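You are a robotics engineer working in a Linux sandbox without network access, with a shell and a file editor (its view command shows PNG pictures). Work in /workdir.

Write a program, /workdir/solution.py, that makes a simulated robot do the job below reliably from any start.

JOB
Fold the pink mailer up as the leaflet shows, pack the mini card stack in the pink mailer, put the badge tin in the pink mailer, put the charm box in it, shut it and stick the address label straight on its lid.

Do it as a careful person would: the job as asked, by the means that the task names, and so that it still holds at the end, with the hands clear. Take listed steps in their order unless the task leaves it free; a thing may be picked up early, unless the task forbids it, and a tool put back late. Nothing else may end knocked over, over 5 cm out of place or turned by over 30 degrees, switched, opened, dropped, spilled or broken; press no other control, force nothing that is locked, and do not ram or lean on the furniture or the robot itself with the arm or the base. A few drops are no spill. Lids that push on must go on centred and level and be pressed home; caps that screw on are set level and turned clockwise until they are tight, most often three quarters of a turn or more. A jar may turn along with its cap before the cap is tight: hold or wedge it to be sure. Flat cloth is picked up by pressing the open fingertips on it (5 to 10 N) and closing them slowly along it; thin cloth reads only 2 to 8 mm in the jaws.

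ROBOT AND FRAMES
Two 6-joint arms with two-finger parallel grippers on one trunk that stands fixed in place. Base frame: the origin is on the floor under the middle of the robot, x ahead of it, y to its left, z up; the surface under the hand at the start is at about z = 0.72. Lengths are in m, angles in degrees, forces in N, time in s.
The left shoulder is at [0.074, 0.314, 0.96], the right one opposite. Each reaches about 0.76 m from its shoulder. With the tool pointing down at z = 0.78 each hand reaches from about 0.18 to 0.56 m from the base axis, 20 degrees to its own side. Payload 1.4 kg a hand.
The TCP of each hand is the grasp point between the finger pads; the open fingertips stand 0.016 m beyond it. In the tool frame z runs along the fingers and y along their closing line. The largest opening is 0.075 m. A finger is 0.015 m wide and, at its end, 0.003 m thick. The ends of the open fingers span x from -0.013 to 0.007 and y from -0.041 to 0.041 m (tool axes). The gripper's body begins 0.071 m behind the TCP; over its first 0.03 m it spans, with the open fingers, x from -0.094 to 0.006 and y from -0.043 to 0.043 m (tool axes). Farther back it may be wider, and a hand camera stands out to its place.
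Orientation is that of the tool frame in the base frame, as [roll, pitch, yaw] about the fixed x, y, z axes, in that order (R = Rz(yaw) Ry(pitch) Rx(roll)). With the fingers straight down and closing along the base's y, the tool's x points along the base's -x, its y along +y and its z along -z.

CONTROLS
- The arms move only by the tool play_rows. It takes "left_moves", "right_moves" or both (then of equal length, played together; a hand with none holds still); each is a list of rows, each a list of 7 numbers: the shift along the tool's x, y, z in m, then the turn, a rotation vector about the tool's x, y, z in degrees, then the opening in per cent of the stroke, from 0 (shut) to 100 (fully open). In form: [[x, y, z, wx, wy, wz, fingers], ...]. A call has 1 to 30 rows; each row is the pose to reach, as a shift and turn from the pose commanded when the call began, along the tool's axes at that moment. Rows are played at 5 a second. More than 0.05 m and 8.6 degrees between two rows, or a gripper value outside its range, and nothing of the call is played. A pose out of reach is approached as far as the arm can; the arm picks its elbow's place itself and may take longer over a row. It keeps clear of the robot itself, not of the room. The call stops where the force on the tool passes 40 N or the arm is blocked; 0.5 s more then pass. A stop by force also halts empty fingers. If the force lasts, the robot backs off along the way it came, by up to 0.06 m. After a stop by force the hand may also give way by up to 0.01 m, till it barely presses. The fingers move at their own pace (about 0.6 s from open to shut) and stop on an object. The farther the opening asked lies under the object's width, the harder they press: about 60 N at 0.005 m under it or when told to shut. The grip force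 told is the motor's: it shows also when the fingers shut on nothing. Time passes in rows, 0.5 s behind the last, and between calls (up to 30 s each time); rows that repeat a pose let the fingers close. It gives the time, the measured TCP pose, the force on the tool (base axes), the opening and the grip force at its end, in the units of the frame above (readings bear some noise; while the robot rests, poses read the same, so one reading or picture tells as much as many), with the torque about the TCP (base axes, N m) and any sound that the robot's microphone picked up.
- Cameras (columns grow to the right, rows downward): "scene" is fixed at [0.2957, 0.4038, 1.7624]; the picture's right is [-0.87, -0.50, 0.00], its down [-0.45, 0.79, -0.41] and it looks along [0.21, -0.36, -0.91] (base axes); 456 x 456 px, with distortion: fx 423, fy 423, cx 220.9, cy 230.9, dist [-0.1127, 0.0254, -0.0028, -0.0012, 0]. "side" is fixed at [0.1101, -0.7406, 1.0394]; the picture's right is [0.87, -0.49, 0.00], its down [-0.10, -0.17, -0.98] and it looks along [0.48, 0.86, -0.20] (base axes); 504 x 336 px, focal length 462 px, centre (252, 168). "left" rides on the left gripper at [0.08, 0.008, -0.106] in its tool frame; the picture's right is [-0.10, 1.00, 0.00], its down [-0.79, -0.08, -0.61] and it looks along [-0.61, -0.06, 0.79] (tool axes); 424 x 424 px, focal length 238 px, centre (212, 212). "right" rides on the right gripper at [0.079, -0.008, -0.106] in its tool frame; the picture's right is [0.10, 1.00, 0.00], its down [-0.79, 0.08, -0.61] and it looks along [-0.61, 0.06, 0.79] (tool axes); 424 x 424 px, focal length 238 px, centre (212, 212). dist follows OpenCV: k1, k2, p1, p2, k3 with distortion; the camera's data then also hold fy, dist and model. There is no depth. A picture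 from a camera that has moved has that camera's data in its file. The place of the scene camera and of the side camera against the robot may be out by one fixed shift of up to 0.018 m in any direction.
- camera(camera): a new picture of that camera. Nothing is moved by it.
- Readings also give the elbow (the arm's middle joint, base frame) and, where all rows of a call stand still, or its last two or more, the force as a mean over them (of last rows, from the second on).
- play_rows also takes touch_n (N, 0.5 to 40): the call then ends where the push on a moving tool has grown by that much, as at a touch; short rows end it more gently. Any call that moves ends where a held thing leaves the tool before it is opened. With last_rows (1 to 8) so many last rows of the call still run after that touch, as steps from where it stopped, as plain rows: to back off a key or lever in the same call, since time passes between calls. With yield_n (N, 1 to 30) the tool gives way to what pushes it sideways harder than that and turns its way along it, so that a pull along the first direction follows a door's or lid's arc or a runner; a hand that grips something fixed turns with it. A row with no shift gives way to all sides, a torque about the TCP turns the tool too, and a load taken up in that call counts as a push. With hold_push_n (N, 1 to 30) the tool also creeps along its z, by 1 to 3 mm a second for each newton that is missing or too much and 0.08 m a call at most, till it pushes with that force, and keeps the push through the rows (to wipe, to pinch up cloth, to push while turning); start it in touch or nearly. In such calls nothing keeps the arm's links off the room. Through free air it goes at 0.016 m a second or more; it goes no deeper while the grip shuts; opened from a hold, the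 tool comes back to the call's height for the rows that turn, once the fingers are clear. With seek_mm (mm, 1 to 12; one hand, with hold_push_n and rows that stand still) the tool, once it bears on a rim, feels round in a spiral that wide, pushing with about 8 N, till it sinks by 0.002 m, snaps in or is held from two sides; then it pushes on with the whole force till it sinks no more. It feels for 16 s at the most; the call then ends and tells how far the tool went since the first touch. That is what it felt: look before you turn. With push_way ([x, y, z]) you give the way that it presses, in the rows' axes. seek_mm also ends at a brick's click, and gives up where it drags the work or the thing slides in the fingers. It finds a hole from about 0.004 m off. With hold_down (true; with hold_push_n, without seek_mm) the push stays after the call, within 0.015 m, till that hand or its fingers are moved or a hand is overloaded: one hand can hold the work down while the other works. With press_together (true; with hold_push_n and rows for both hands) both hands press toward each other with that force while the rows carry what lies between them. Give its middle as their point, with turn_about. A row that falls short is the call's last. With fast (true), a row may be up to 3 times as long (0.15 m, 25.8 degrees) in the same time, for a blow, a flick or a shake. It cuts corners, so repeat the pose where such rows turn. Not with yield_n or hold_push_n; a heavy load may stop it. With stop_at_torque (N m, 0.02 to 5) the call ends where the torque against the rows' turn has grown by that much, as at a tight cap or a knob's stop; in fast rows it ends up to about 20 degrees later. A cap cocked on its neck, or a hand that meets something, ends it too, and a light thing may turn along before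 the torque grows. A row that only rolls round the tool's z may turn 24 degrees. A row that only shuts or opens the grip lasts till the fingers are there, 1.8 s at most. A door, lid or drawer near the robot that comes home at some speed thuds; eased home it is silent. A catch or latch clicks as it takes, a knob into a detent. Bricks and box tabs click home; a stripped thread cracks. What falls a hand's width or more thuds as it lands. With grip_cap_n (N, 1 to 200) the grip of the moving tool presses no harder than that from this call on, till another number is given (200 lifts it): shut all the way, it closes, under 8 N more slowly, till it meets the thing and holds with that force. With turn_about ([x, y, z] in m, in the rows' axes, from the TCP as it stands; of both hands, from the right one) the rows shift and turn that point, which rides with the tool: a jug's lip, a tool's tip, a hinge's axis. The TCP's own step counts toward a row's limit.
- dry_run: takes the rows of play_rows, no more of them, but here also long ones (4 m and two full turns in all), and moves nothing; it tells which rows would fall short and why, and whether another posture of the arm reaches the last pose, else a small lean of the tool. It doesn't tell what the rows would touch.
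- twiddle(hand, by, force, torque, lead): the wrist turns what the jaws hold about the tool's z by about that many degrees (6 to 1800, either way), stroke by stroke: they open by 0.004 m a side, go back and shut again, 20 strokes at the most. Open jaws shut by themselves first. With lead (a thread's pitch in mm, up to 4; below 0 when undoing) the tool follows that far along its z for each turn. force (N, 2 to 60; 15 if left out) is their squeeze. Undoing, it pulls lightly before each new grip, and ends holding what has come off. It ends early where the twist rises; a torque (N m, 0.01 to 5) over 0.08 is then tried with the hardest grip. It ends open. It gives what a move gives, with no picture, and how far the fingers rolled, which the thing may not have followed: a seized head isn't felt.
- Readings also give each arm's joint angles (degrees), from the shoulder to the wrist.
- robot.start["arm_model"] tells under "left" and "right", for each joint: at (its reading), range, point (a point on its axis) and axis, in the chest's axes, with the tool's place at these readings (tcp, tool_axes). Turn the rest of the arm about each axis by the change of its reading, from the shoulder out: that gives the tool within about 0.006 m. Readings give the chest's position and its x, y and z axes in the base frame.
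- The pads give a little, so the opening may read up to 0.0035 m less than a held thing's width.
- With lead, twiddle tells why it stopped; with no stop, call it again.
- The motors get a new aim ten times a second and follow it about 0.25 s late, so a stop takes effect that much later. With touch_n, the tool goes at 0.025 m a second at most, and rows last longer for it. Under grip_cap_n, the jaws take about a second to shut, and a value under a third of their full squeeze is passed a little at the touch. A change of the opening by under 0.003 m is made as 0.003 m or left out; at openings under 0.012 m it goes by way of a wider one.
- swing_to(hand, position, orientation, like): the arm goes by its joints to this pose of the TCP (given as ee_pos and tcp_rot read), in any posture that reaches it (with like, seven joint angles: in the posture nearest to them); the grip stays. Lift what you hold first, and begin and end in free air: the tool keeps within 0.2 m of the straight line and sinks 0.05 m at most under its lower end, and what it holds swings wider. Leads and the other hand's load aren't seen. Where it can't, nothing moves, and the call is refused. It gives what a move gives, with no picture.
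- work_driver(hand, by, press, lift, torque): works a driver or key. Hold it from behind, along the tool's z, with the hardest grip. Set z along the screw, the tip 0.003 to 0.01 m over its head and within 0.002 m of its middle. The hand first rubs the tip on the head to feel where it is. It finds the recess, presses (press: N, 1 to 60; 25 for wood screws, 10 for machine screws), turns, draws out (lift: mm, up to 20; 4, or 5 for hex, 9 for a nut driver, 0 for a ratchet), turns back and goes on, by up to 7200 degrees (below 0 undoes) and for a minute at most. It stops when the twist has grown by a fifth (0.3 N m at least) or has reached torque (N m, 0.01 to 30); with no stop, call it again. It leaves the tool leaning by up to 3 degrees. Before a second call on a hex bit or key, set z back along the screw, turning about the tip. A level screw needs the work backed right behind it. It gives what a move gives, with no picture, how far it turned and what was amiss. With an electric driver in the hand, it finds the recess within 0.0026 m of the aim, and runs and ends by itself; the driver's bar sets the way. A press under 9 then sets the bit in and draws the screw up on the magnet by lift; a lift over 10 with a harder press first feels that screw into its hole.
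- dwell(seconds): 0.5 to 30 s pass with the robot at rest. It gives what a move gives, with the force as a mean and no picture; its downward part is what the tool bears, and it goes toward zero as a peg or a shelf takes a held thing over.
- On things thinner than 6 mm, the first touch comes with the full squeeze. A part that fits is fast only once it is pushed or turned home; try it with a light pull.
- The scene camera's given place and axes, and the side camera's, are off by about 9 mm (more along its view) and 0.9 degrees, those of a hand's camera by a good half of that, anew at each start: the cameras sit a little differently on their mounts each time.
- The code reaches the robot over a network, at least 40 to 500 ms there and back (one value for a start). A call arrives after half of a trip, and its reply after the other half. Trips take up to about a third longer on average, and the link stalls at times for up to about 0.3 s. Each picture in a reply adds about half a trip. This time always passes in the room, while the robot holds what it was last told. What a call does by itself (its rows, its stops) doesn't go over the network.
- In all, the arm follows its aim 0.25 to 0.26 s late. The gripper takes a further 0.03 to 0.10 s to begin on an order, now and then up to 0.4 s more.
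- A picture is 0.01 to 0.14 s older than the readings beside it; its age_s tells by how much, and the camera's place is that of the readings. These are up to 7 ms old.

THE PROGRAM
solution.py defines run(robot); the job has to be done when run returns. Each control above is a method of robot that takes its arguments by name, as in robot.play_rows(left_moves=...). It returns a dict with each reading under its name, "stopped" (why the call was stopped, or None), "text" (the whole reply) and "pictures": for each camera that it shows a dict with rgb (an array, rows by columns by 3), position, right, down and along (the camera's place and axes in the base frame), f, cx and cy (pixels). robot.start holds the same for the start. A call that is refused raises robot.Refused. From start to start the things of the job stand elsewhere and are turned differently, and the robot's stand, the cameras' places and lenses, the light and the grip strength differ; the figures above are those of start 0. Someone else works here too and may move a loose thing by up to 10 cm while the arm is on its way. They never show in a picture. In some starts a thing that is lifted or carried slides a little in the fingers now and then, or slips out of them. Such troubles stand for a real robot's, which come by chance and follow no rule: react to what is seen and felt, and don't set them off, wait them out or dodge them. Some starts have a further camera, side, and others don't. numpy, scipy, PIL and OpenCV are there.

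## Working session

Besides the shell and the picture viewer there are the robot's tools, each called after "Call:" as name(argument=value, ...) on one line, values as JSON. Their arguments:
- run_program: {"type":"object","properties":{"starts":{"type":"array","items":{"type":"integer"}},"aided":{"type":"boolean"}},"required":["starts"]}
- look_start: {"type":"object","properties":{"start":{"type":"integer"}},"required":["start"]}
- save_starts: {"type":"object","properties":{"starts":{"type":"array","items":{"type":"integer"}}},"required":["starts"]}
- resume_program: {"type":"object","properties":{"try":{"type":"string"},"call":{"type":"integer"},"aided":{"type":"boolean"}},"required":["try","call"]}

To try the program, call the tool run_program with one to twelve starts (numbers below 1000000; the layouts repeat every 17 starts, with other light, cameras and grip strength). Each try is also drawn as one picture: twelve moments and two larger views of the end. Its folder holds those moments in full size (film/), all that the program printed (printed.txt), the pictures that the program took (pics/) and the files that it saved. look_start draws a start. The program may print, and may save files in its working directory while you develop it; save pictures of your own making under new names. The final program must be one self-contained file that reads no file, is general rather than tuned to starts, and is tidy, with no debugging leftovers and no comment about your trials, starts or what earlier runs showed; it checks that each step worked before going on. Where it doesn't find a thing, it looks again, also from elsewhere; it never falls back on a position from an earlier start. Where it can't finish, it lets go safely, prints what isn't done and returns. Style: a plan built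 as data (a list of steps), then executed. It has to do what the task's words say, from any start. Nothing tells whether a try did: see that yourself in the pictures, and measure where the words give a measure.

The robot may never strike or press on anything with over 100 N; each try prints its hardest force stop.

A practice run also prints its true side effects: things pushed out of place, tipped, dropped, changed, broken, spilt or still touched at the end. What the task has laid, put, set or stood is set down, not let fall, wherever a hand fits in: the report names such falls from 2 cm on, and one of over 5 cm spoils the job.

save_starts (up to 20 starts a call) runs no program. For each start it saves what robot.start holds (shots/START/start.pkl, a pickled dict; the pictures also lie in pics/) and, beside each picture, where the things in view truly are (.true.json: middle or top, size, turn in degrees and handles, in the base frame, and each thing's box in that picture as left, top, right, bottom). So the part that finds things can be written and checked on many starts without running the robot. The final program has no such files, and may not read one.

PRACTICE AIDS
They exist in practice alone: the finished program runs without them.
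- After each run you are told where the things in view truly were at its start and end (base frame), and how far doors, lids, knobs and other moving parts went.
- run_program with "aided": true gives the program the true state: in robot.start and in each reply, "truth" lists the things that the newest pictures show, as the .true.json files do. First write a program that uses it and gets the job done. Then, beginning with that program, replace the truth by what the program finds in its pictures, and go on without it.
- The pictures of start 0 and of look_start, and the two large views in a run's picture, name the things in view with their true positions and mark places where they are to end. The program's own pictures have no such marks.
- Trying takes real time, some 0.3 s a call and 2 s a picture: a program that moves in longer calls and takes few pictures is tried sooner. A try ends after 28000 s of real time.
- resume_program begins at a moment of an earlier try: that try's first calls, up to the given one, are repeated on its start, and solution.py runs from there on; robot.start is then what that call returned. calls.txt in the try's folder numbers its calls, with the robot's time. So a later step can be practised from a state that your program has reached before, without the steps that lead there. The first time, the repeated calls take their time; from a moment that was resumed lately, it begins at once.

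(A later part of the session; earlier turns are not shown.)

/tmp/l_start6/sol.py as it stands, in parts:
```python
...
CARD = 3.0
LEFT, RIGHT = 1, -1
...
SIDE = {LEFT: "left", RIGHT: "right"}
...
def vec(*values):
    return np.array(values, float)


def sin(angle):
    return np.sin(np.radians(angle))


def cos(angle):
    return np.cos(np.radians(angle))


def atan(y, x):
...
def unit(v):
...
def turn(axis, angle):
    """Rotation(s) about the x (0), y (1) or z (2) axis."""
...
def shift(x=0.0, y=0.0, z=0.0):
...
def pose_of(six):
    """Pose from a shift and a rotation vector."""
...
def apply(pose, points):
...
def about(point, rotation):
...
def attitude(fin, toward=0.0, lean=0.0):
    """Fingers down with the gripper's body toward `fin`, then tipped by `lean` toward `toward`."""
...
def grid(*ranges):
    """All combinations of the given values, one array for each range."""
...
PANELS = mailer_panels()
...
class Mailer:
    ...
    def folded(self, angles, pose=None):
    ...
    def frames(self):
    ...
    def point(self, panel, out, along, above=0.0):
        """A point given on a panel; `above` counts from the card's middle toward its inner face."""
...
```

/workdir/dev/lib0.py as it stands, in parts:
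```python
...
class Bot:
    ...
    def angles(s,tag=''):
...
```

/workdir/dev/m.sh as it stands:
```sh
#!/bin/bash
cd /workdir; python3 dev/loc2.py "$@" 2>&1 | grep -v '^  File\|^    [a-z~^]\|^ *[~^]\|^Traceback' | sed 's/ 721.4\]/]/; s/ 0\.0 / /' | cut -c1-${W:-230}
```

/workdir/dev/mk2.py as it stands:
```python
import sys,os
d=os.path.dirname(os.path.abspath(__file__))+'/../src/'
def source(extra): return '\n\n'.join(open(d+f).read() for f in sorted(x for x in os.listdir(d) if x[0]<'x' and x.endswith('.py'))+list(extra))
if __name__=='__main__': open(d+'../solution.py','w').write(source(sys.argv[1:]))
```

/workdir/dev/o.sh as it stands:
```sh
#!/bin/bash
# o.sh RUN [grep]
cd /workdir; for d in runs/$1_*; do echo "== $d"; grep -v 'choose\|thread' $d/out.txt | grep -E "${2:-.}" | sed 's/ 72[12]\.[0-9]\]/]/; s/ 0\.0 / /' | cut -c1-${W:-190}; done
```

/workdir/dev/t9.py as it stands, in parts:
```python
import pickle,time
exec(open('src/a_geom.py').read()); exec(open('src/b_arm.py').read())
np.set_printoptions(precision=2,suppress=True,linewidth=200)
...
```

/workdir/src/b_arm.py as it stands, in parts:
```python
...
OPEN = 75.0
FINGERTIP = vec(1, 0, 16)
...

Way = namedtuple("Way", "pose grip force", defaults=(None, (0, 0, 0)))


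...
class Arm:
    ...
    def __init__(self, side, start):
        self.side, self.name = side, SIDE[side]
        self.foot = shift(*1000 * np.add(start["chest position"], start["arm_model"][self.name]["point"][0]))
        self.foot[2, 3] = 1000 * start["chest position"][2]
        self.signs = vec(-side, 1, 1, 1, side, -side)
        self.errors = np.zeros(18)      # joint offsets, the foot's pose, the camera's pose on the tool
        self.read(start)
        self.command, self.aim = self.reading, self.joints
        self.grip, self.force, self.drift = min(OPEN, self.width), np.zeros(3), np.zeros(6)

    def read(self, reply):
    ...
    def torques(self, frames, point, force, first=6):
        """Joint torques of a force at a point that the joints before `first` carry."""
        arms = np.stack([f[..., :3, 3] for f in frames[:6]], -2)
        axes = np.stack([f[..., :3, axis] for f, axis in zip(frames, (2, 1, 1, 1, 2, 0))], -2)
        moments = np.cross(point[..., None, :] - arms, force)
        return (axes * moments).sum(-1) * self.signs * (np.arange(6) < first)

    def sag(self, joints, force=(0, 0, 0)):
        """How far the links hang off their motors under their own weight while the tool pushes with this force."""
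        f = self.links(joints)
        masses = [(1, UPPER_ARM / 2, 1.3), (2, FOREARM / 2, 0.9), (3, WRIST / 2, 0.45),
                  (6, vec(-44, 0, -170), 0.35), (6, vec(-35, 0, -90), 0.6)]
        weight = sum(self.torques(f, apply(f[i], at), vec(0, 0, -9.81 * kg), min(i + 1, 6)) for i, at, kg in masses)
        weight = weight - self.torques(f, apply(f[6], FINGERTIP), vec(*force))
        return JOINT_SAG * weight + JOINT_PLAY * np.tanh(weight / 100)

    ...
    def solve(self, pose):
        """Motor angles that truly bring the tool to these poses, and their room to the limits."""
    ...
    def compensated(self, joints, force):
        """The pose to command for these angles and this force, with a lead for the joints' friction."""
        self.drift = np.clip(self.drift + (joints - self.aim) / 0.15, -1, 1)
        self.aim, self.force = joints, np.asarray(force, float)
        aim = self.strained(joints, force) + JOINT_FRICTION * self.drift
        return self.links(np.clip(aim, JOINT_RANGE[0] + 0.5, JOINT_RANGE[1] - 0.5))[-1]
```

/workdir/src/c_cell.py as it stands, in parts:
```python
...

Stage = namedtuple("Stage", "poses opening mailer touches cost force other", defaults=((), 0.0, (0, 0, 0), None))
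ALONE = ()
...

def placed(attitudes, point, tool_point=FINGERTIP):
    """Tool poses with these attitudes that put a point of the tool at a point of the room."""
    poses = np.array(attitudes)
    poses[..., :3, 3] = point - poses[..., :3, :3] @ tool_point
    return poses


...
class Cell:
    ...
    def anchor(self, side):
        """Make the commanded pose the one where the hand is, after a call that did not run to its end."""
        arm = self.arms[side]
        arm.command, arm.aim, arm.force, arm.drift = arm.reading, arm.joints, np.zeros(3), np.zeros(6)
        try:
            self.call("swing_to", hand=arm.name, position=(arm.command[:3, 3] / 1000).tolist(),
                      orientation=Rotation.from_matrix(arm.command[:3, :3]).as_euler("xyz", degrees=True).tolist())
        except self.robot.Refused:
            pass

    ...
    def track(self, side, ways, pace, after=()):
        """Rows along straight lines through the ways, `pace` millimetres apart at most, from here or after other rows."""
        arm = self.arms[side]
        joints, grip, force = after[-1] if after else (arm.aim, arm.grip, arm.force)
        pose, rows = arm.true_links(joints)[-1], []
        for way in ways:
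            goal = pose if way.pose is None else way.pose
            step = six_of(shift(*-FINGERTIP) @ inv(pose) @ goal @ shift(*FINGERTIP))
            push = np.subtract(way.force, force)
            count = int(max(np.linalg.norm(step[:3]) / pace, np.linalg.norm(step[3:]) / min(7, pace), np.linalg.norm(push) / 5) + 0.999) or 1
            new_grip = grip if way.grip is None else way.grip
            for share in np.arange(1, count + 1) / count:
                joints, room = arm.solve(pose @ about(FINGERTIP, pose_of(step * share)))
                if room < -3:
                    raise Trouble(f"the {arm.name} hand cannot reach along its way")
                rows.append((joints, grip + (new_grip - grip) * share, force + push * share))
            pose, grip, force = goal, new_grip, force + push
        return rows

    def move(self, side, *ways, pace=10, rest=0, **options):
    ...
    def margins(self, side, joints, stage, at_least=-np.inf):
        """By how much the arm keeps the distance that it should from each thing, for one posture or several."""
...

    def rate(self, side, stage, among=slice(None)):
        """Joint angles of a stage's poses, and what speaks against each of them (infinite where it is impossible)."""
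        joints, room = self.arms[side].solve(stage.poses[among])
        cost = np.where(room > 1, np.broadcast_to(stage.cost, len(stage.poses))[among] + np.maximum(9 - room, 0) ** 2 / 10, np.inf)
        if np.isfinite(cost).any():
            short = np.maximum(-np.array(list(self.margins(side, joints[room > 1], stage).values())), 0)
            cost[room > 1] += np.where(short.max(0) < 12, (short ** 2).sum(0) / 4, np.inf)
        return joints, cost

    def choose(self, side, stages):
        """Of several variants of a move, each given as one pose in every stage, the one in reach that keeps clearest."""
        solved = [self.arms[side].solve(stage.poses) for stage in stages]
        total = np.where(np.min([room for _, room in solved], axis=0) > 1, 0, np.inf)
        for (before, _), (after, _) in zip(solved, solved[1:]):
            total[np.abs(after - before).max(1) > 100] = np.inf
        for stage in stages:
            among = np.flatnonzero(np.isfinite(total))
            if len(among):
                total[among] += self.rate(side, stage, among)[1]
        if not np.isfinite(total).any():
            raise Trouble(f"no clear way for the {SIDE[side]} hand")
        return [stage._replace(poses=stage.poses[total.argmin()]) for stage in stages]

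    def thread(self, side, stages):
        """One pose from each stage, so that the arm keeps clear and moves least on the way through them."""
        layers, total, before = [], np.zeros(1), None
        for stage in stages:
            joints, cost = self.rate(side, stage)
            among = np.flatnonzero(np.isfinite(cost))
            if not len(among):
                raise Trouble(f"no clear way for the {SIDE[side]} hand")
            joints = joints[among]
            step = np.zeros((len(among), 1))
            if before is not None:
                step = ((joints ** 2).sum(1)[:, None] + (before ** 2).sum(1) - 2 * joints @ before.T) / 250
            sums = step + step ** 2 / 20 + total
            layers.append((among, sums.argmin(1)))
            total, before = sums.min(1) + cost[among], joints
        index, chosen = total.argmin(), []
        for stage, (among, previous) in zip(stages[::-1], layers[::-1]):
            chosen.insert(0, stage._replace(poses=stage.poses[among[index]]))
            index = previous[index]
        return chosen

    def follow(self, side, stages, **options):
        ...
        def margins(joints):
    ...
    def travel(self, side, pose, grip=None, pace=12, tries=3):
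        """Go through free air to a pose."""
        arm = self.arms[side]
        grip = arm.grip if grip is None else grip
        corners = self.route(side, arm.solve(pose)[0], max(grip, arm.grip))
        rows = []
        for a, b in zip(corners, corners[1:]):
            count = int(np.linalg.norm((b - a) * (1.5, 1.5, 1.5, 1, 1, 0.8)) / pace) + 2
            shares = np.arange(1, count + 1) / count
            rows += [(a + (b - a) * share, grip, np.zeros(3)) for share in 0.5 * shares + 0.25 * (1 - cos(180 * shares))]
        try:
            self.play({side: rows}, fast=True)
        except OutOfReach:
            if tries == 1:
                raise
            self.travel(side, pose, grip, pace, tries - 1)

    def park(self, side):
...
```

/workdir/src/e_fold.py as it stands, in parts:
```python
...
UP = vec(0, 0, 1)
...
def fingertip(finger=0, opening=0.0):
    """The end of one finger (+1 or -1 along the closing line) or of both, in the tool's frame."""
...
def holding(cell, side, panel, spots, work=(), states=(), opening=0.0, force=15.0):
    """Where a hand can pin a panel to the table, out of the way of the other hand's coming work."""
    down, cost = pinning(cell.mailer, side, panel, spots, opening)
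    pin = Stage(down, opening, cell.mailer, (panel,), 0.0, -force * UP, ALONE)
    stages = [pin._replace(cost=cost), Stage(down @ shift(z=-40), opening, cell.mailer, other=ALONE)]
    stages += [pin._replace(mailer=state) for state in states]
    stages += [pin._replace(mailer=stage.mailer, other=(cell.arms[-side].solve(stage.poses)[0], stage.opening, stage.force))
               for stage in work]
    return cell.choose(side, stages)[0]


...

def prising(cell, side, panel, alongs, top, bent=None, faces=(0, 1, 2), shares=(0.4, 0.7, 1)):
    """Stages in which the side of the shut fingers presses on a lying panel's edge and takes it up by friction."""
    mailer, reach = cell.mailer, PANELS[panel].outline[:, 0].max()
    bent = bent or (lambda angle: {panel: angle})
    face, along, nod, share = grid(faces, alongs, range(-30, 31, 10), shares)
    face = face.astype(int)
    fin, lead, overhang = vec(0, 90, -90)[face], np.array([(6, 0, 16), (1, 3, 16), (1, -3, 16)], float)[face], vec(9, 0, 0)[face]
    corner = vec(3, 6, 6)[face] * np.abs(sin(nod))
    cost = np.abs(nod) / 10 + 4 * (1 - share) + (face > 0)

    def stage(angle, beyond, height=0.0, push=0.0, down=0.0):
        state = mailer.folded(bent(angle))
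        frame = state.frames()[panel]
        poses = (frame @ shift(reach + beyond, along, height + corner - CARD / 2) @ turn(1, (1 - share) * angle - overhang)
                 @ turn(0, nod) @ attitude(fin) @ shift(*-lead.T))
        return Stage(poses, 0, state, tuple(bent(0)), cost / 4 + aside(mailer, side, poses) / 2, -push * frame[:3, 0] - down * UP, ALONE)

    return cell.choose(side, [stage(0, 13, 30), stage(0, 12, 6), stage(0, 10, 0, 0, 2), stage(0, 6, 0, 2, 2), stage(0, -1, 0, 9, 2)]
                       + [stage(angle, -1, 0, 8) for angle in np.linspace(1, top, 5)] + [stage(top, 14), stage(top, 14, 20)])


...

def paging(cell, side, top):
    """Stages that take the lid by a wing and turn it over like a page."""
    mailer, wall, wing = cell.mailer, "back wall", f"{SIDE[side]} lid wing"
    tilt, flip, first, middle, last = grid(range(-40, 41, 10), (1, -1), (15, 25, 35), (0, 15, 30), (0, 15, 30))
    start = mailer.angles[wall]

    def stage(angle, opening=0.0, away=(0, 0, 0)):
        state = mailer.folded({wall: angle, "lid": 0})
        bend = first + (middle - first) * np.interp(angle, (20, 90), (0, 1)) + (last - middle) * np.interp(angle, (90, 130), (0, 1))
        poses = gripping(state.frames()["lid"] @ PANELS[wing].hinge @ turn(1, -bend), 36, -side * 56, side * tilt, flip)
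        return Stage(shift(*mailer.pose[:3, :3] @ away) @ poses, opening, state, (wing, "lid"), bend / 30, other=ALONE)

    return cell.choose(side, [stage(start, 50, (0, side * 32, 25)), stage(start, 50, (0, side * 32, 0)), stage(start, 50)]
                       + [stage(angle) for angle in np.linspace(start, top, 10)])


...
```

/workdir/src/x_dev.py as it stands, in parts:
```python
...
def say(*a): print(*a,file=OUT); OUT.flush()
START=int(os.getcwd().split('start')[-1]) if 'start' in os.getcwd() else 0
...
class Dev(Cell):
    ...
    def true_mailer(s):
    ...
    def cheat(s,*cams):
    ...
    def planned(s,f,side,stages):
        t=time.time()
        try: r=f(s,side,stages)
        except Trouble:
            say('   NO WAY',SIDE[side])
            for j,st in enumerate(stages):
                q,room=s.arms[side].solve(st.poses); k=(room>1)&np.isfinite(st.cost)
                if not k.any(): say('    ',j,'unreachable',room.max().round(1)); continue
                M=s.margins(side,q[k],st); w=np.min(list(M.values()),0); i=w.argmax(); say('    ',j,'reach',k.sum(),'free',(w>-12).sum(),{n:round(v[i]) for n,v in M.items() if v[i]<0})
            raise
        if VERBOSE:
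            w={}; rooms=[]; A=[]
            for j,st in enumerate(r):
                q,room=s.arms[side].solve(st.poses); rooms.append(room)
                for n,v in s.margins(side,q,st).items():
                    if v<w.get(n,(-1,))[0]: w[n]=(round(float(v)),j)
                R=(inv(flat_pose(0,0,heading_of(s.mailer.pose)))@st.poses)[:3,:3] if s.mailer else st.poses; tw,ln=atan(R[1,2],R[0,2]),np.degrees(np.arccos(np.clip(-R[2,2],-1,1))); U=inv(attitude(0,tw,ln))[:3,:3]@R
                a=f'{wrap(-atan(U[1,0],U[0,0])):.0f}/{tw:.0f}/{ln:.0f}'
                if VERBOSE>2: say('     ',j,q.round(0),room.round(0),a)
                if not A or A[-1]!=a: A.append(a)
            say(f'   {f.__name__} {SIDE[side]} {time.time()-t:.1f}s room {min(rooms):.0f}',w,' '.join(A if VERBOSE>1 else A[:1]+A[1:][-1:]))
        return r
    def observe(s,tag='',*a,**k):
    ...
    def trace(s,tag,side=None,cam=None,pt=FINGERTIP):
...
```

```bash
cd /workdir && python3 - <<'E'
p='src/b_arm.py'; s=open(p).read()
s=s.replace('''Way = namedtuple("Way", "pose grip force", defaults=(None, (0, 0, 0)))
''','''FREE = np.zeros(6)
Way = namedtuple("Way", "pose grip force", defaults=(None, FREE))


def wrench(force, offset=(0, 0, 0)):
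    """A force that acts this far from the middle of the fingertips, and its moment about that."""
    return np.concatenate(np.broadcast_arrays(force, np.cross(offset, force)), -1)
''')
s=s.replace("min(OPEN, self.width), np.zeros(3), np.zeros(6)","min(OPEN, self.width), FREE, np.zeros(6)")
s=s.replace('''        """Joint torques of a force at a point that the joints before `first` carry."""''','''        """Joint torques of a force and moment at a point that the joints before `first` carry."""''')
s=s.replace("moments = np.cross(point[..., None, :] - arms, force)","moments = np.cross(point[..., None, :] - arms, force[..., None, :3]) + force[..., None, 3:]")
s=s.replace("force=(0, 0, 0))","force=FREE)").replace("vec(0, 0, -9.81 * kg)","wrench(vec(0, 0, -9.81 * kg))").replace("vec(*force)","force")
s=s.replace("joints, np.asarray(force, float)","joints, force")
open(p,'w').write(s)
p='src/c_cell.py'; s=open(p).read()
s=s.replace("defaults=((), 0.0, (0, 0, 0), None)","defaults=((), 0.0, FREE, None)").replace("arm.reading, arm.joints, np.zeros(3),","arm.reading, arm.joints, FREE,").replace("grip, np.zeros(3)) for","grip, FREE) for")
s=s.replace("push = np.subtract(way.force, force)","push = way.force - force").replace("np.linalg.norm(push) / 5","np.linalg.norm(push[:3]) / 5")
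s=s.replace('''def placed(''','''def pick(stage, index):
    """A stage reduced to some of its variants."""
    return stage._replace(**{field: np.asarray(getattr(stage, field))[index] for field, depth in (("poses", 2), ("cost", 0), ("force", 1))
                             if np.ndim(getattr(stage, field)) > depth})


def placed(''')
s=s.replace('''    def rate(self, side, stage, among=slice(None)):''','''    def rate(self, side, stage):''')
s=s.replace('''        joints, room = self.arms[side].solve(stage.poses[among])
        cost = np.where(room > 1, np.broadcast_to(stage.cost, len(stage.poses))[among] +''','''        joints, room = self.arms[side].solve(stage.poses)
        cost = np.where(room > 1, stage.cost +''')
s=s.replace('''            short = np.maximum(-np.array(list(self.margins(side, joints[room > 1], stage).values())), 0)
            cost[room > 1] +=''','''            among = np.isfinite(cost)
            short = np.maximum(-np.array(list(self.margins(side, joints[among], pick(stage, among)).values())), 0)
            cost[among] +=''')
s=s.replace("self.rate(side, stage, among)[1]","self.rate(side, pick(stage, among))[1]").replace("stage._replace(poses=stage.poses[total.argmin()])","pick(stage, total.argmin())").replace("stage._replace(poses=stage.poses[among[index]])","pick(stage, among[index])")
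open(p,'w').write(s)
p='src/x_dev.py'; s=open(p).read()
s=s.replace("M=s.margins(side,q[k],st)","M=s.margins(side,q[k],pick(st,k))")
open(p,'w').write(s)
p='src/e_fold.py'; s=open(p).read()
s=s.replace("-force * UP","wrench(-force * UP)")
a=s.index("def prising"); b=s.index("def paging")
s=s[:a]+'''def prying(cell, side, panel, alongs, tip, pin=14.0):
    """Stages in which one finger pins the card behind a crease while the other grips the panel's edge and takes it up."""
    mailer, reach = cell.mailer, PANELS[panel].outline[:, 0].max()
    hinge = mailer.folded({panel: 0}).frames()[panel]
    fin, along, nod = grid((90, -90), alongs, range(-40, 41, 10))
    behind = min(OPEN - reach - 6, 12) + 3
    start = mailer.angles[panel]

    def stage(rock, opening=None, height=0.0, force=pin):
        angle = start + max(rock, 0) * (1 + behind / reach) * (opening is None)
        width = opening or reach * cos(angle - rock) + behind * cos(rock) - 3
        pivot = hinge @ shift(-behind, along, CARD / 2 + height)
        poses = (pivot @ turn(1, -rock) @ shift(width / 2 + 3, 0, 6 * np.abs(sin(nod))) @ turn(0, nod) @ attitude(fin) @ shift(*-FINGERTIP))
        load = wrench(-force * UP, 0.85 * (pivot[:, :3, 3] - apply(poses, FINGERTIP)))
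        return Stage(poses, opening or width - 7, mailer.folded({panel: angle}), (panel, PANELS[panel].parent), np.abs(nod) / 30, load)

    return cell.choose(side, [stage(-2, OPEN, 40, 0), stage(-2, OPEN, 8, 0), stage(-2, OPEN, 0, 0), stage(-2, OPEN), stage(-2)]
                       + [stage(rock) for rock in np.linspace(0, tip, 5)[1:]] + [stage(tip, OPEN)])


def pry(cell, side, work, squeeze, seconds=2, first=True):
    if first:
        cell.travel(side, work[0].poses, OPEN)
        cell.follow(side, work[1:2], pace=12)
    cell.follow(side, work[2 if first else 3:4], pace=4)
    cell.trace("down", side)
    cell.follow(side, work[4:5], pace=2, rest=5, grip_cap_n=squeeze)
    cell.trace("in", side)
    cell.follow(side, work[5:6], pace=3)
    cell.trace("up1", side, SIDE[side])
    cell.follow(side, work[6:-1], pace=4, rest=5 * seconds)
    cell.trace("up", side, SIDE[side])
    cell.follow(side, work[-1:], pace=2)
    cell.trace("off", side, SIDE[side])


'''+s[b:]
open(p,'w').write(s)
E
cat > src/y3.py <<'E'
def main(c):
    c.cheat(); P={6:5,23:9,40:14,57:20}[START]
    c.park(LEFT); c.park(RIGHT)
    for panel,alongs in [('front wall',(-50,-25,25,50)),('right lid wing',(58,)),('right inner wall',(-28,28))]:
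        for k in range(2):
            c.mailer=c.true_mailer(); work=prying(c,RIGHT,panel,alongs,26)
            pry(c,RIGHT,work,P,2,k==0)
        c.follow(RIGHT,[work[-1]._replace(force=FREE)]); c.follow(RIGHT,work[:1]); c.observe('done')
    c.park(RIGHT); c.observe('end')
E
dev/m.sh 6 x_dev.py y3.py film=2 | tail -60 | cut -c1-150 && python3 dev/mk2.py x_dev.py y3.py
```

```text
   choose right 0.1s room 16 {} 90/0/2 90/180/26
#5 t11 down tip[-83.  -26.1   1.6] err[-0.5 -1.1  0. ] F[ 0.7  1.6 16.8] w75.0 | [379.   35. ] -8.0 
#6 t13 in tip[-81.2 -26.    1.6] err[-1.8 -1.  -0.1] F[-5.6 -5.5 15.7] w67.1 | [378.3  35.1] -8.0 
#7 t14 up1 tip[-80.8 -26.    7.1] err[-1.6 -1.  -0.1] F[-5.4 -7.4 16.1] w66.7 | [378.3  35.1] -8.0 fw=10
#8 t18 up tip[-76.9 -26.   18.7] err[-1.7 -1.  -0.5] F[-8.3 -9.5 15.9] w65.1 | [378.3  35.1] -8.0 fw=32
#9 t19 off tip[-80.9 -25.8  21.1] err[-2.5 -0.8  0.4] F[ 7.4  8.1 12.5] w74.7 | [378.4  35.1] -8.0 fw=14
   choose right 0.1s room 16 {} 90/0/2 90/180/26
#10 t21 down tip[-84.7 -25.9   1.9] err[-2.3 -0.9  0.3] F[ 2.1  6.2 12.9] w75.0 | [378.4  35.1] -8.0 fw=13
#11 t24 in tip[-80.5 -25.8   1.7] err[-2.1 -0.8 -0. ] F[-5.5 -6.  15.4] w64.2 | [378.   35.1] -8.1 fw=14
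#12 t25 up1 tip[-80.  -25.8   6.9] err[-1.7 -0.8 -0.2] F[-5.6 -6.8 16.5] w63.7 | [378.   35.1] -8.1 fw=23
#13 t29 up tip[-76.  -25.8  18. ] err[-2.  -0.8 -0.6] F[-8.4 -9.2 14.4] w61.8 | [378.   35.1] -8.1 fw=45
#14 t30 off tip[-81.3 -25.5  21.1] err[-2.9 -0.5  0.4] F[ 7.7  8.9 12.9] w74.7 | [378.1  35.2] -8.1 fw=20
#16 t33 done | [378.2  35.3] -8.1 fw=20
   choose right 0.1s room 7 {} -1/3/30 7/-37/39
#19 t39 down tip[ 171.6 -103.6    4.6] err[-1.2 -0.7  0. ] F[ 0.9  0.9 17. ] w75.0 | [378.2  35.3 721.5] -8.1 fw=20
#20 t41 in tip[171.6 -98.9   4.8] err[-1.2 -0.9  0.1] F[-6.  -4.7 16. ] w64.0 | [378.2  35.2 721.5] -8.1 fw=20 rlw=1.1
#21 t43 up1 tip[171.6 -98.2   9.7] err[-1.2 -0.8 -0.3] F[-5.1 -5.7 15.5] w63.6 | [378.2  35.2 721.5] -8.1 fw=20 rlw=11
#22 t46 up tip[171.5 -93.   20.3] err[-1.3 -0.8 -0.6] F[-11.3 -14.9  13.7] w61.1 | [378.1  35.2 721.5] -8.1 fw=20 rlw=36
#23 t48 off tip[171.5 -98.7  23.7] err[-1.3 -1.3  0.2] F[ 9.2 14.  13.1] w74.7 | [378.1  35.2 721.5] -8.1 fw=20 rlw=16
   choose right 0.1s room 6 {} -1/3/30 7/-37/39
#24 t50 down tip[ 171.5 -104.5    4.7] err[-1.3 -1.6  0.2] F[ 5.1  4.  13.2] w75.0 | [378.1  35.2 721.5] -8.1 fw=20 rlw=16
#25 t52 in tip[171.2 -99.    5. ] err[-1.6 -2.3  0.3] F[-6.  -5.8 17. ] w60.4 | [378.1  34.8 721.5] -8.2 fw=20 rlw=16
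#26 t54 up1 tip[171.1 -98.1   9.6] err[-1.7 -2.  -0.2] F[-6.2 -7.4 16.5] w59.5 | [378.1  34.8 721.5] -8.2 fw=20 rlw=27
#27 t58 up tip[171.2 -92.6  19.4] err[-1.6 -2.2 -0.6] F[-11.3 -15.3  15.2] w56.1 | [378.1  34.8 721.5] -8.2 fw=20 rlw=51
#28 t59 off tip[ 171.  -100.2   23.8] err[-1.8 -2.9  0.4] F[10.3 13.5 13.3] w74.7 | [378.1  34.8 721.5] -8.2 0.1 fw=20 rlw=24
#30 t62 done | [378.2  34.8 721.5] -8.2 fw=20 rlw=24
   choose right 0.1s room 31 {} 0/90/2 0/-90/26
#33 t67 down tip[ -29.3 -187.8    1.7] err[-1.3 -0.7 -0. ] F[-0.3  0.8 17.3] w75.0 | [378.2  34.8 721.5] -8.2 fw=20 rlw=24
#34 t69 in tip[ -29.3 -185.4    1.7] err[-1.3 -1.3 -0.1] F[-4.2 -5.6 17. ] w67.8 | [378.   34.3 721.5] -8.1 fw=20 rwt=1.2 riw=-0.6 rlw=24
#35 t70 up1 tip[ -29.3 -185.     7.1] err[-1.3 -1.1 -0.3] F[-4.2 -5.4 16.5] w67.4 | [378.   34.3 721.5] -8.1 fw=20 rwt=3.6 riw=6.8 rlw=23
#36 t74 up tip[ -29.2 -181.    18.8] err[-1.2 -1.3 -0.5] F[-4.  -5.9 16. ] w65.6 | [378.   34.3 721.5] -8.1 fw=20 rwt=4.9 riw=28 rlw=23
#37 t75 off tip[ -29.  -184.8   21. ] err[-1.  -1.8  0.1] F[ 2.4  6.7 12.7] w74.7 | [378.   34.3 721.5] -8.1 fw=20 rwt=1.7 riw=12 rlw=23
   choose right 0.1s room 29 {} 0/90/0 0/-90/28
#38 t77 down tip[ -29.3 -188.7    2.9] err[-1.3 -1.6  0.3] F[ 3.5  4.3 12.2] w75.0 | [378.   34.3 721.5] -8.1 fw=20 rwt=0.9 riw=11 rlw=23
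#39 t79 in tip[ -28.9 -185.1    2.7] err[-0.9 -1.8  0. ] F[-3.7 -6.  17.1] w65.7 | [378.   34.  721.5] -8.0 fw=20 riw=12 rlw=23
#40 t81 up1 tip[ -28.9 -184.5    8.1] err[-0.9 -1.5 -0. ] F[-4.7 -5.2 16.8] w65.0 | [378.   34.  721.5] -8.0 fw=20 rwt=0.8 riw=21 rlw=23
#41 t85 up tip[ -28.9 -180.    19.1] err[-0.9 -1.8 -0.3] F[-4.1 -6.3 15.3] w62.8 | [378.   34.  721.5] -8.0 fw=20 rwt=3.6 riw=41 rlw=23
#42 t86 off tip[ -28.7 -184.8   22.1] err[-0.7 -2.3  0.4] F[ 2.7  6.  12.6] w74.7 | [378.   34.  721.5] -8.0 fw=20 rwt=2.4 riw=18 rlw=23
#44 t89 done | [378.1  33.9] -8.0 fw=20 rwt=1.0 riw=18 rlw=23
#45 t91 end | [378.1  33.9] -8.0 fw=20 rwt=0.8 riw=18 rlw=23
near {'d': 0.056, 'who': ('right_cap7', 'beam'), 'call': 33} hits []
```

Call:
run_program(starts=[6,23,40], aided=true)

```text
start 6: the program ran to its end; ended at 98 s after 45 calls; force stops 0; side effects: none; picture: runs/033_start6/film.png
truly, at the start (base frame, m): pink mailer middle [0.379, 0.035, 0.721], turned -98.0 degrees; mini card stack middle [0.535, 0.41, 0.734], turned 20.0 degrees; pink mailer inside top [0.383, 0.034, 0.723], turned -98.0 degrees; badge tin middle [0.579, 0.329, 0.734], turned 6.0 degrees; charm box middle [0.576, 0.234, 0.734], turned 11.0 degrees; address label middle [0.458, -0.385, 0.795], turned -66.0 degrees; pink mailer right front ear middle [0.284, -0.061, 0.721], turned to -0.0 degrees (shut 90.0, open 0.0); pink mailer front wall middle [0.297, 0.046, 0.721], turned to 0.0 degrees (shut 90.0, open 0.0); pink mailer right outer wall middle [0.363, -0.084, 0.721], turned to -0.0 degrees (shut 90.0, open 0.0); pink mailer right wall top middle [0.358, -0.118, 0.721], turned to -0.0 degrees (shut 90.0, open 0.0); pink mailer right inner wall middle [0.354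, -0.152, 0.721], turned to -0.0 degrees (shut 90.0, open 0.0); pink mailer right back ear middle [0.445, -0.082, 0.721], turned to 0.0 degrees (shut 90.0, open 0.0); pink mailer back wall middle [0.461, 0.024, 0.721], turned to -0.0 degrees (shut 90.0, open 0.0); pink mailer left front ear middle [0.312, 0.152, 0.721], turned to -0.0 degrees (shut 90.0, open 0.0); pink mailer left outer wall middle [0.395, 0.154, 0.721], turned to -0.0 degrees (shut 90.0, open 0.0); pink mailer right lid wing middle [0.528, -0.086, 0.721], turned to 0.0 degrees (shut 90.0, open 0.0)
truly, at the end (base frame, m): pink mailer middle [0.376, 0.027, 0.722], turned -97.0 degrees; mini card stack middle [0.535, 0.41, 0.734], turned 20.0 degrees; pink mailer inside top [0.38, 0.027, 0.723], turned -97.0 degrees; badge tin middle [0.579, 0.329, 0.734], turned 6.0 degrees; charm box middle [0.576, 0.234, 0.734], turned 11.0 degrees; address label middle [0.458, -0.385, 0.795], turned -66.0 degrees; label feeder middle [0.498, -0.367, 0.757], turned -66.0 degrees; pink mailer left inner wall middle [0.399, 0.214, 0.722], turned to -0.0 degrees (shut 90.0, open 0.0); pink mailer left wall top middle [0.395, 0.181, 0.722], turned to -0.0 degrees (shut 90.0, open 0.0); pink mailer right inner wall middle [0.352, -0.16, 0.725], turned to 7.4 degrees (shut 90.0, open 0.0); gift project board middle [0.551, 0.32, 0.723], turned 16.0 degrees; pink mailer left front ear middle [0.308, 0.144, 0.722], turned to 0.0 degrees (shut 90.0, open 0.0); pink mailer left outer wall middle [0.391, 0.146, 0.722], turned to 0.0 degrees (shut 90.0, open 0.0); pink mailer right wall top middle [0.356, -0.127, 0.722], turned to 0.0 degrees (shut 90.0, open 0.0); pink mailer right outer wall middle [0.361, -0.092, 0.722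], turned to -0.1 degrees (shut 90.0, open 0.0); pink mailer left back ear middle [0.47, 0.123, 0.722], turned to 0.0 degrees (shut 90.0, open 0.0)
truly, parts that move: pink mailer right front ear turns from 90 (shut) to 0 (open) degrees: -0 at the start, -0 to -0 on the way, 0 at the end; pink mailer front wall turns from 90 (shut) to 0 (open) degrees: 0 at the start, 0 to 0.4 on the way, 0.3 at the end; pink mailer right outer wall turns from 90 (shut) to 0 (open) degrees: -0 at the start, -0.1 to 0.2 on the way, -0.1 at the end; pink mailer right wall top turns from 90 (shut) to 0 (open) degrees: -0 at the start, -0.1 to 10.2 on the way, 0 at the end; pink mailer right inner wall turns from 90 (shut) to 0 (open) degrees: -0 at the start, -0 to 24.5 on the way, 7.4 at the end; pink mailer right back ear turns from 90 (shut) to 0 (open) degrees: 0 at the start, 0 to 0.2 on the way, 0.2 at the end; pink mailer back wall turns from 90 (shut) to 0 (open) degrees: -0 at the start, -0 to -0 on the way, -0 at the end; pink mailer left front ear turns from 90 (shut) to 0 (open) degrees: -0 at the start, -0 to -0 on the way, 0 at the end

start 23: the program ran to its end; ended at 86 s after 45 calls; force stops 0; side effects: none; picture: runs/033_start23/film.png
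truly, at the start (base frame, m): pink mailer middle [0.379, 0.035, 0.721], turned -98.0 degrees; mini card stack middle [0.535, 0.41, 0.734], turned 20.0 degrees; pink mailer inside top [0.383, 0.034, 0.723], turned -98.0 degrees; badge tin middle [0.579, 0.329, 0.734], turned 6.0 degrees; charm box middle [0.576, 0.234, 0.734], turned 11.0 degrees; address label middle [0.458, -0.385, 0.795], turned -66.0 degrees; pink mailer right front ear middle [0.284, -0.061, 0.721], turned to -0.0 degrees (shut 90.0, open 0.0); pink mailer front wall middle [0.297, 0.046, 0.721], turned to 0.0 degrees (shut 90.0, open 0.0); pink mailer right outer wall middle [0.363, -0.084, 0.721], turned to -0.0 degrees (shut 90.0, open 0.0); pink mailer right wall top middle [0.358, -0.118, 0.721], turned to -0.0 degrees (shut 90.0, open 0.0); pink mailer right inner wall middle [0.354, -0.152, 0.721], turned to -0.0 degrees (shut 90.0, open 0.0); pink mailer right back ear middle [0.445, -0.082, 0.721], turned to 0.0 degrees (shut 90.0, open 0.0); pink mailer back wall middle [0.461, 0.024, 0.721], turned to -0.0 degrees (shut 90.0, open 0.0); pink mailer left front ear middle [0.312, 0.152, 0.721], turned to -0.0 degrees (shut 90.0, open 0.0); pink mailer left outer wall middle [0.395, 0.154, 0.721], turned to -0.0 degrees (shut 90.0, open 0.0); pink mailer right lid wing middle [0.528, -0.086, 0.721], turned to 0.0 degrees (shut 90.0, open 0.0)
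truly, at the end (base frame, m): pink mailer middle [0.376, 0.028, 0.722], turned -98.0 degrees; mini card stack middle [0.535, 0.41, 0.734], turned 20.0 degrees; pink mailer inside top [0.38, 0.028, 0.723], turned -98.0 degrees; badge tin middle [0.579, 0.329, 0.734], turned 6.0 degrees; charm box middle [0.576, 0.234, 0.734], turned 11.0 degrees; address label middle [0.458, -0.385, 0.795], turned -66.0 degrees; label feeder middle [0.498, -0.367, 0.757], turned -66.0 degrees; pink mailer left inner wall middle [0.401, 0.215, 0.722], turned to -0.0 degrees (shut 90.0, open 0.0); pink mailer left wall top middle [0.397, 0.182, 0.722], turned to -0.0 degrees (shut 90.0, open 0.0); pink mailer right inner wall middle [0.352, -0.159, 0.726], turned to 7.5 degrees (shut 90.0, open 0.0); gift project board middle [0.551, 0.32, 0.723], turned 16.0 degrees; pink mailer left front ear middle [0.31, 0.145, 0.722], turned to 0.1 degrees (shut 90.0, open 0.0); pink mailer left outer wall middle [0.392, 0.147, 0.722], turned to 0.0 degrees (shut 90.0, open 0.0); pink mailer right wall top middle [0.356, -0.125, 0.722], turned to 0.3 degrees (shut 90.0, open 0.0); pink mailer left back ear middle [0.471, 0.124, 0.722], turned to 0.0 degrees (shut 90.0, open 0.0); pink mailer right outer wall middle [0.361, -0.091, 0.722], turned to -0.1 degrees (shut 90.0, open 0.0)
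truly, parts that move: pink mailer right front ear turns from 90 (shut) to 0 (open) degrees: -0 at the start, -0 to -0 on the way, 0 at the end; pink mailer front wall turns from 90 (shut) to 0 (open) degrees: 0 at the start, 0 to 0.1 on the way, 0.1 at the end; pink mailer right outer wall turns from 90 (shut) to 0 (open) degrees: -0 at the start, -0.1 to -0 on the way, -0.1 at the end; pink mailer right wall top turns from 90 (shut) to 0 (open) degrees: -0 at the start, -0 to 10.8 on the way, 0.3 at the end; pink mailer right inner wall turns from 90 (shut) to 0 (open) degrees: -0 at the start, -0 to 24.9 on the way, 7.5 at the end; pink mailer right back ear turns from 90 (shut) to 0 (open) degrees: 0 at the start, 0 to 0.2 on the way, 0.2 at the end; pink mailer back wall turns from 90 (shut) to 0 (open) degrees: -0 at the start, -0.1 to -0 on the way, -0 at the end; pink mailer left front ear turns from 90 (shut) to 0 (open) degrees: -0 at the start, -0 to 0.1 on the way, 0.1 at the end

start 40: the program ran to its end; ended at 95 s after 45 calls; force stops 0; side effects: none; picture: runs/033_start40/film.png
truly, at the start (base frame, m): pink mailer middle [0.379, 0.035, 0.721], turned -98.0 degrees; mini card stack middle [0.535, 0.41, 0.734], turned 20.0 degrees; pink mailer inside top [0.383, 0.035, 0.723], turned -98.0 degrees; badge tin middle [0.579, 0.329, 0.734], turned 6.0 degrees; charm box middle [0.576, 0.234, 0.734], turned 11.0 degrees; address label middle [0.458, -0.384, 0.795], turned -66.0 degrees; pink mailer right front ear middle [0.284, -0.061, 0.721], turned to -0.0 degrees (shut 90.0, open 0.0); pink mailer front wall middle [0.297, 0.046, 0.721], turned to 0.0 degrees (shut 90.0, open 0.0); pink mailer right outer wall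 middle [0.363, -0.084, 0.721], turned to -0.0 degrees (shut 90.0, open 0.0); pink mailer right wall top middle [0.358, -0.118, 0.721], turned to -0.0 degrees (shut 90.0, open 0.0); pink mailer right inner wall middle [0.354, -0.152, 0.721], turned to -0.0 degrees (shut 90.0, open 0.0); pink mailer right back ear middle [0.445, -0.082, 0.721], turned to 0.0 degrees (shut 90.0, open 0.0); pink mailer back wall middle [0.461, 0.024, 0.721], turned to -0.0 degrees (shut 90.0, open 0.0); pink mailer left front ear middle [0.312, 0.153, 0.721], turned to -0.0 degrees (shut 90.0, open 0.0); pink mailer left outer wall middle [0.395, 0.154, 0.721], turned to -0.0 degrees (shut 90.0, open 0.0); pink mailer right lid wing middle [0.528, -0.086, 0.721], turned to 0.0 degrees (shut 90.0, open 0.0)
truly, at the end (base frame, m): pink mailer middle [0.376, 0.027, 0.722], turned -97.0 degrees; mini card stack middle [0.535, 0.41, 0.734], turned 20.0 degrees; pink mailer inside top [0.38, 0.026, 0.723], turned -97.0 degrees; badge tin middle [0.579, 0.329, 0.734], turned 6.0 degrees; charm box middle [0.576, 0.234, 0.734], turned 11.0 degrees; address label middle [0.458, -0.384, 0.795], turned -66.0 degrees; label feeder middle [0.498, -0.367, 0.757], turned -66.0 degrees; pink mailer left inner wall middle [0.401, 0.214, 0.722], turned to 0.0 degrees (shut 90.0, open 0.0); pink mailer left wall top middle [0.396, 0.181, 0.722], turned to 0.0 degrees (shut 90.0, open 0.0); pink mailer right inner wall middle [0.352, -0.16, 0.724], turned to 4.5 degrees (shut 90.0, open 0.0); gift project board middle [0.55, 0.321, 0.723], turned 16.0 degrees; pink mailer left front ear middle [0.309, 0.144, 0.722], turned to 0.0 degrees (shut 90.0, open 0.0); pink mailer left outer wall middle [0.392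, 0.146, 0.722], turned to -0.0 degrees (shut 90.0, open 0.0); pink mailer right wall top middle [0.356, -0.127, 0.722], turned to -0.2 degrees (shut 90.0, open 0.0); pink mailer left back ear middle [0.471, 0.123, 0.722], turned to 0.0 degrees (shut 90.0, open 0.0); pink mailer right outer wall middle [0.361, -0.092, 0.722], turned to 0.0 degrees (shut 90.0, open 0.0)
truly, parts that move: pink mailer right front ear turns from 90 (shut) to 0 (open) degrees: -0 at the start, -0 to -0 on the way, 0 at the end; pink mailer front wall turns from 90 (shut) to 0 (open) degrees: 0 at the start, 0 to 0 on the way, 0 at the end; pink mailer right outer wall turns from 90 (shut) to 0 (open) degrees: -0 at the start, -0.1 to -0 on the way, 0 at the end; pink mailer right wall top turns from 90 (shut) to 0 (open) degrees: -0 at the start, -0.4 to 9.5 on the way, -0.2 at the end; pink mailer right inner wall turns from 90 (shut) to 0 (open) degrees: -0 at the start, -0 to 19.7 on the way, 4.5 at the end; pink mailer right back ear turns from 90 (shut) to 0 (open) degrees: 0 at the start, 0 to 0.2 on the way, 0.2 at the end; pink mailer back wall turns from 90 (shut) to 0 (open) degrees: -0 at the start, -0.1 to -0 on the way, -0 at the end; pink mailer left front ear turns from 90 (shut) to 0 (open) degrees: -0 at the start, -0 to -0 on the way, 0 at the end
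```

```bash
cd /workdir && dev/o.sh 033 'in |up|done|STOP|Trou|Err' | sed 's/tip\[[^]]*\] //; s/F\[[^]]*\]//; s/ [a-z]*~=[-0-9.]*//g'
```

```text
== runs/033_start23
#6 t12 in err[-2.7  0.4  1.8]  w62.7 | [378.  35. 721.] -8.0 0 
#7 t14 up1 err[-2.  -0.1  0.4]  w62.1 | [378.  35. 721.] -8.0 0 
#8 t17 up err[-2.  -1.4 -1.6]  w62.1 | [378.  35. 721.] -8.0 0 
#11 t23 in err[-5.3  0.4  1.6]  w69.9 | [378.  35. 721.] -8.0 0 
#12 t24 up1 err[-2.5 -0.   0.5]  w63.0 | [378.  35. 721.] -8.0 0 
#13 t28 up err[-2.4 -1.6 -1.5]  w62.7 | [378.  35. 721.] -8.0 0 
#16 t31 done | [378.  35. 722.] -8.0 0 
#20 t38 in err[-3.4  2.7 -0.8]  w59.4 | [378.  35. 722.] -8.0 0 
#21 t40 up1 err[-3.2  2.6 -0.9]  w59.1 | [378.  35. 722.] -8.0 0 
#22 t44 up err[-2.8  3.2 -1.7]  w55.5 | [378.  35. 722.] -8.0 0 
#25 t49 in err[-3.6  0.9 -0.6]  w59.7 | [378.  34. 722.] -8.0 0 
#26 t50 up1 err[-3.   1.  -0.8]  w59.7 | [378.  34. 722.] -8.0 0 
#27 t54 up err[-2.4  1.4 -1.3]  w56.1 | [378.  34. 722.] -8.0 0 
#30 t58 done | [378.  34. 722.] -8.0 0 
#34 t65 in err[-3.3 -3.3 -2.3]  w63.0 | [378.  31. 722.] -8.0 0 
#35 t66 up1 err[-3.3 -3.3 -3.2]  w62.7 | [377.  31. 722.] -8.0 0 rwt=1.7 riw=7.0
#36 t70 up err[-3.6 -2.7 -3.6]  w62.4 | [377.  31. 722.] -8.0 0 rwt=11 riw=19
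#39 t75 in err[-2.7 -3.4 -2.5]  w62.4 | [377.  28. 722.] -8.0 0 riw=4.3
#40 t76 up1 err[-2.7 -3.1 -3.1]  w62.1 | [377.  28. 722.] -8.0 0 rwt=1.0 riw=12
#41 t80 up err[-3.1 -2.8 -3.6]  w61.5 | [376.  28. 722.] -8.0 0 rwt=10 riw=25
#44 t84 done | [376.  28. 722.] -8.0 0 riw=7.5
== runs/033_start40
#6 t14 in err[-1.8 -2.2  2. ]  w61.1 | [378.  35. 721.] -8.0 0 
#7 t15 up1 err[-1.3 -2.5  0.1]  w60.8 | [378.  35. 721.] -8.0 0 
#8 t19 up err[-1.6 -3.7 -2.2]  w60.6 | [378.  35. 721.] -8.0 0 
#11 t25 in err[-4.6 -1.6  2.1]  w61.6 | [378.  35. 721.] -8.0 0 
#12 t26 up1 err[-3.9 -2.5  0.4]  w61.1 | [378.  35. 721.] -8.0 0 
#13 t30 up err[-4.1 -3.7 -2.3]  w60.8 | [378.  35. 721.] -8.0 0 
#16 t34 done | [378.  35. 722.] -8.0 0 
#20 t42 in err[-3.7  2.4 -0.7]  w59.3 | [378.  35. 722.] -8.0 0 
#21 t44 up1 err[-3.4  2.3 -0.9]  w59.3 | [378.  35. 722.] -8.0 0 
#22 t48 up err[-2.9  3.  -1.4]  w55.9 | [378.  34. 722.] -8.0 0 
#25 t54 in err[-3.5  1.6 -0.7]  w59.0 | [379.  33. 722.] -8.0 0 
#26 t55 up1 err[-3.4  1.4 -1.3]  w59.0 | [379.  33. 722.] -8.0 0 
#27 t59 up err[-3.1  2.2 -1.7]  w55.4 | [379.  33. 722.] -8.0 0 
#30 t64 done | [379.  33. 722.] -8.0 0 
#34 t72 in err[-4.  -3.6 -2.5]  w61.9 | [378.  30. 722.] -8.0 0 
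#35 t73 up1 err[-4.6 -3.2 -3.3]  w61.6 | [378.  31. 722.] -8.0 0 rwt=1.3 riw=7.0
#36 t77 up err[-4.4 -2.9 -3.6]  w61.1 | [378.  31. 722.] -8.0 0 rwt=10 riw=20
#39 t83 in err[-2.7 -5.3 -2.1]  w63.2 | [376.  27. 722.] -7.0 0 riw=4.5
#40 t84 up1 err[-2.8 -5.  -3. ]  w63.2 | [376.  27. 722.] -7.0 0 riw=4.5
#41 t88 up err[-2.5 -4.3 -3.9]  w59.8 | [376.  27. 722.] -7.0 0 riw=4.5
#44 t92 done | [376.  27. 722.] -7.0 0 riw=4.5
== runs/033_start6
#6 t14 in err[-1.8 -1.5  1.8]  w62.3 | [378.  35. 721.] -8.0 0 
#7 t15 up1 err[-1.2 -2.   0.5]  w61.6 | [378.  35. 721.] -8.0 0 
#8 t19 up err[-1.4 -3.2 -1.9]  w61.5 | [378.  35. 721.] -8.0 0 
#11 t25 in err[-5.4 -1.4  1.5]  w70.0 | [378.  35. 721.] -8.0 0 
#12 t27 up1 err[-2.3 -1.7  0.4]  w62.0 | [377.  35. 721.] -8.0 0 
#13 t31 up err[-2.5 -3.5 -1.9]  w61.7 | [377.  35. 721.] -8.0 0 
#16 t36 done | [377.  35. 722.] -8.0 0 
#20 t44 in err[-2.7  2.1 -0.5]  w59.1 | [378.  34. 722.] -8.0 0 
#21 t45 up1 err[-2.6  1.7 -0.9]  w58.9 | [378.  34. 722.] -8.0 0 
#22 t49 up err[-2.   2.3 -1.6]  w55.4 | [378.  34. 722.] -8.0 0 
#25 t55 in err[-3.6  1.2 -0.5]  w58.9 | [378.  33. 722.] -8.0 0 
#26 t57 up1 err[-3.4  1.  -0.8]  w58.9 | [378.  33. 722.] -8.0 0 
#27 t61 up err[-3.   1.6 -1.6]  w55.4 | [378.  33. 722.] -8.0 0 
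#30 t66 done | [378.  33. 722.] -8.0 0 
#34 t74 in err[-4.7 -3.4 -2.5]  w62.6 | [377.  30. 722.] -8.0 0 
#35 t75 up1 err[-4.8 -3.  -3.3]  w62.4 | [377.  30. 722.] -8.0 0 rwt=1.7 riw=7.1
#36 t79 up err[-4.9 -2.4 -3.6]  w61.7 | [377.  30. 722.] -8.0 0 rwt=10 riw=20
#39 t85 in err[-4.2 -3.9 -2.3]  w61.7 | [376.  27. 722.] -7.0 0 riw=4.7
#40 t87 up1 err[-4.5 -3.9 -3.1]  w61.5 | [376.  27. 722.] -7.0 0 rwt=0.8 riw=12
#41 t91 up err[-4.6 -3.4 -3.3]  w60.9 | [376.  27. 722.] -7.0 0 rwt=8.7 riw=24
#44 t95 done | [376.  27. 722.] -7.0 0 riw=7.4
```

```bash
cd /workdir && python3 - <<'E'
p='src/e_fold.py'; s=open(p).read()
a=s.index("def prying"); b=s.index("def paging")
s=s[:a]+'''def prying(cell, side, panel, alongs, tip, pin=17.0):
    """Stages in which one finger pins the card behind a crease while the other grips the panel's edge and takes it up."""
    mailer, reach = cell.mailer, PANELS[panel].outline[:, 0].max()
    hinge = mailer.folded({panel: 0}).frames()[panel]
    fin, along, nod = grid((90, -90), alongs, range(-40, 41, 10))
    behind = min(OPEN - reach - 6, 11) + 3
    start = mailer.angles[panel]

    def stage(rock, opening=None, height=0.0, force=pin, share=1.0):
        angle = start + max(rock, 0) * (1 + behind / reach) * (opening is None)
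        width = opening or reach * cos(angle - rock) + behind * cos(rock) - 3
        pivot = hinge @ shift(-behind, along, CARD / 2 + height)
        poses = (pivot @ turn(1, -rock) @ shift(width / 2 + 3, 0, 6 * np.abs(sin(nod))) @ turn(0, nod) @ attitude(fin) @ shift(*-FINGERTIP))
        load = wrench(-force * UP, share * (pivot[:, :3, 3] - apply(poses, FINGERTIP)))
        return Stage(poses, opening or width - 14, mailer.folded({panel: angle}), (panel, PANELS[panel].parent), np.abs(nod) / 30, load)

    return cell.choose(side, [stage(-2, OPEN, 40, 0), stage(-2, OPEN, 8, 0), stage(-2, OPEN, 0, 0), stage(-2, OPEN, 0, 20, 0), stage(-2, share=0.4)]
                       + [stage(rock) for rock in np.linspace(0, tip, 5)[1:]] + [stage(tip, OPEN)])


def level(cell, side, stage):
    """Press both open fingertips down; tells how the planned poses must be moved to lie as the fingers found the work."""
    arm, correction = cell.arms[side], np.eye(4)
    ends = [fingertip(finger, stage.opening) for finger in (1, -1)]
    for _ in range(2):
        cell.move(side, Way(correction @ stage.poses, None, stage.force), pace=4)
        planned = apply(stage.poses, ends)
        rise = apply(arm.pose, ends)[:, 2] - planned[:, 2]
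        line = planned[0] - planned[1]
        tilt = unit(np.cross(line, UP)) * atan(rise[0] - rise[1], np.linalg.norm(line))
        correction = shift(z=rise.mean()) @ about(planned.mean(0), pose_of(np.r_[0, 0, 0, tilt]))
        say("   level", rise)
    return correction


def pry(cell, side, work, squeeze, seconds=2, correction=None):
    if correction is None:
        cell.travel(side, work[0].poses, OPEN)
        cell.follow(side, work[1:2], pace=12)
        cell.follow(side, work[2:3], pace=4)
        correction = level(cell, side, work[3])
    work = [stage._replace(poses=correction @ stage.poses) for stage in work]
    cell.follow(side, work[3:4], pace=5)
    cell.follow(side, work[4:5], pace=2, rest=5, grip_cap_n=squeeze)
    cell.trace("in %.0f" % work[4].opening, side)
    cell.follow(side, work[5:6], pace=3)
    cell.trace("up1", side, SIDE[side])
    cell.follow(side, work[6:-1], pace=4, rest=5 * seconds)
    cell.trace("up %.0f" % work[-2].opening, side, SIDE[side])
    cell.follow(side, work[-1:], pace=2)
    cell.trace("off", side, SIDE[side])
    return correction


'''+s[b:]
open(p,'w').write(s)
E
cat > src/y3.py <<'E'
def main(c):
    c.cheat(); P={6:7,23:11,40:16,57:20}[START]
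    c.park(LEFT); c.park(RIGHT)
    for panel,alongs in [('front wall',(-50,-25,25,50)),('right lid wing',(58,)),('right inner wall',(-28,28))]:
        C=None
        for k in range(2):
            c.mailer=c.true_mailer(); work=prying(c,RIGHT,panel,alongs,32)
            C=pry(c,RIGHT,work,P,2,C)
        c.follow(RIGHT,[work[-1]._replace(force=FREE)]); c.follow(RIGHT,work[:1]); c.observe('done')
    c.park(RIGHT); c.observe('end')
E
dev/m.sh 6 x_dev.py y3.py film=2 | grep 'level\|done\|choose\|rror\|near' | cut -c1-150 && python3 dev/mk2.py x_dev.py y3.py
```

```text
   choose right 0.1s room 12 {} 90/0/2 90/180/32
   level [-0.1 -0. ]
   level [-0.1 -0. ]
   choose right 0.1s room 12 {} 90/0/2 90/180/32
#19 t37 done | [377.2  35.5] -8.2 fw=25
   choose right 0.1s room 17 {} -1/2/40 12/-32/49
   level [-0.1 -0.2]
   level [-0.  -0.2]
   choose right 0.1s room 16 {} -1/2/40 12/-32/49
#36 t70 done | [376.2  34.4 721.5] -8.5 fw=25 rlw=29
   choose right 0.1s room 23 {} 0/90/2 0/-90/32
   level [-0.1 -0.4]
   level [-0.1 -0.4]
   choose right 0.1s room 21 {} 0/90/0 0/-90/34
#53 t101 done | [376.6  35.5] -8.5 fw=25 riw=28 rlw=29
near {'d': 0.054, 'who': ('right_cap7', 'beam'), 'call': 38} hits []
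```

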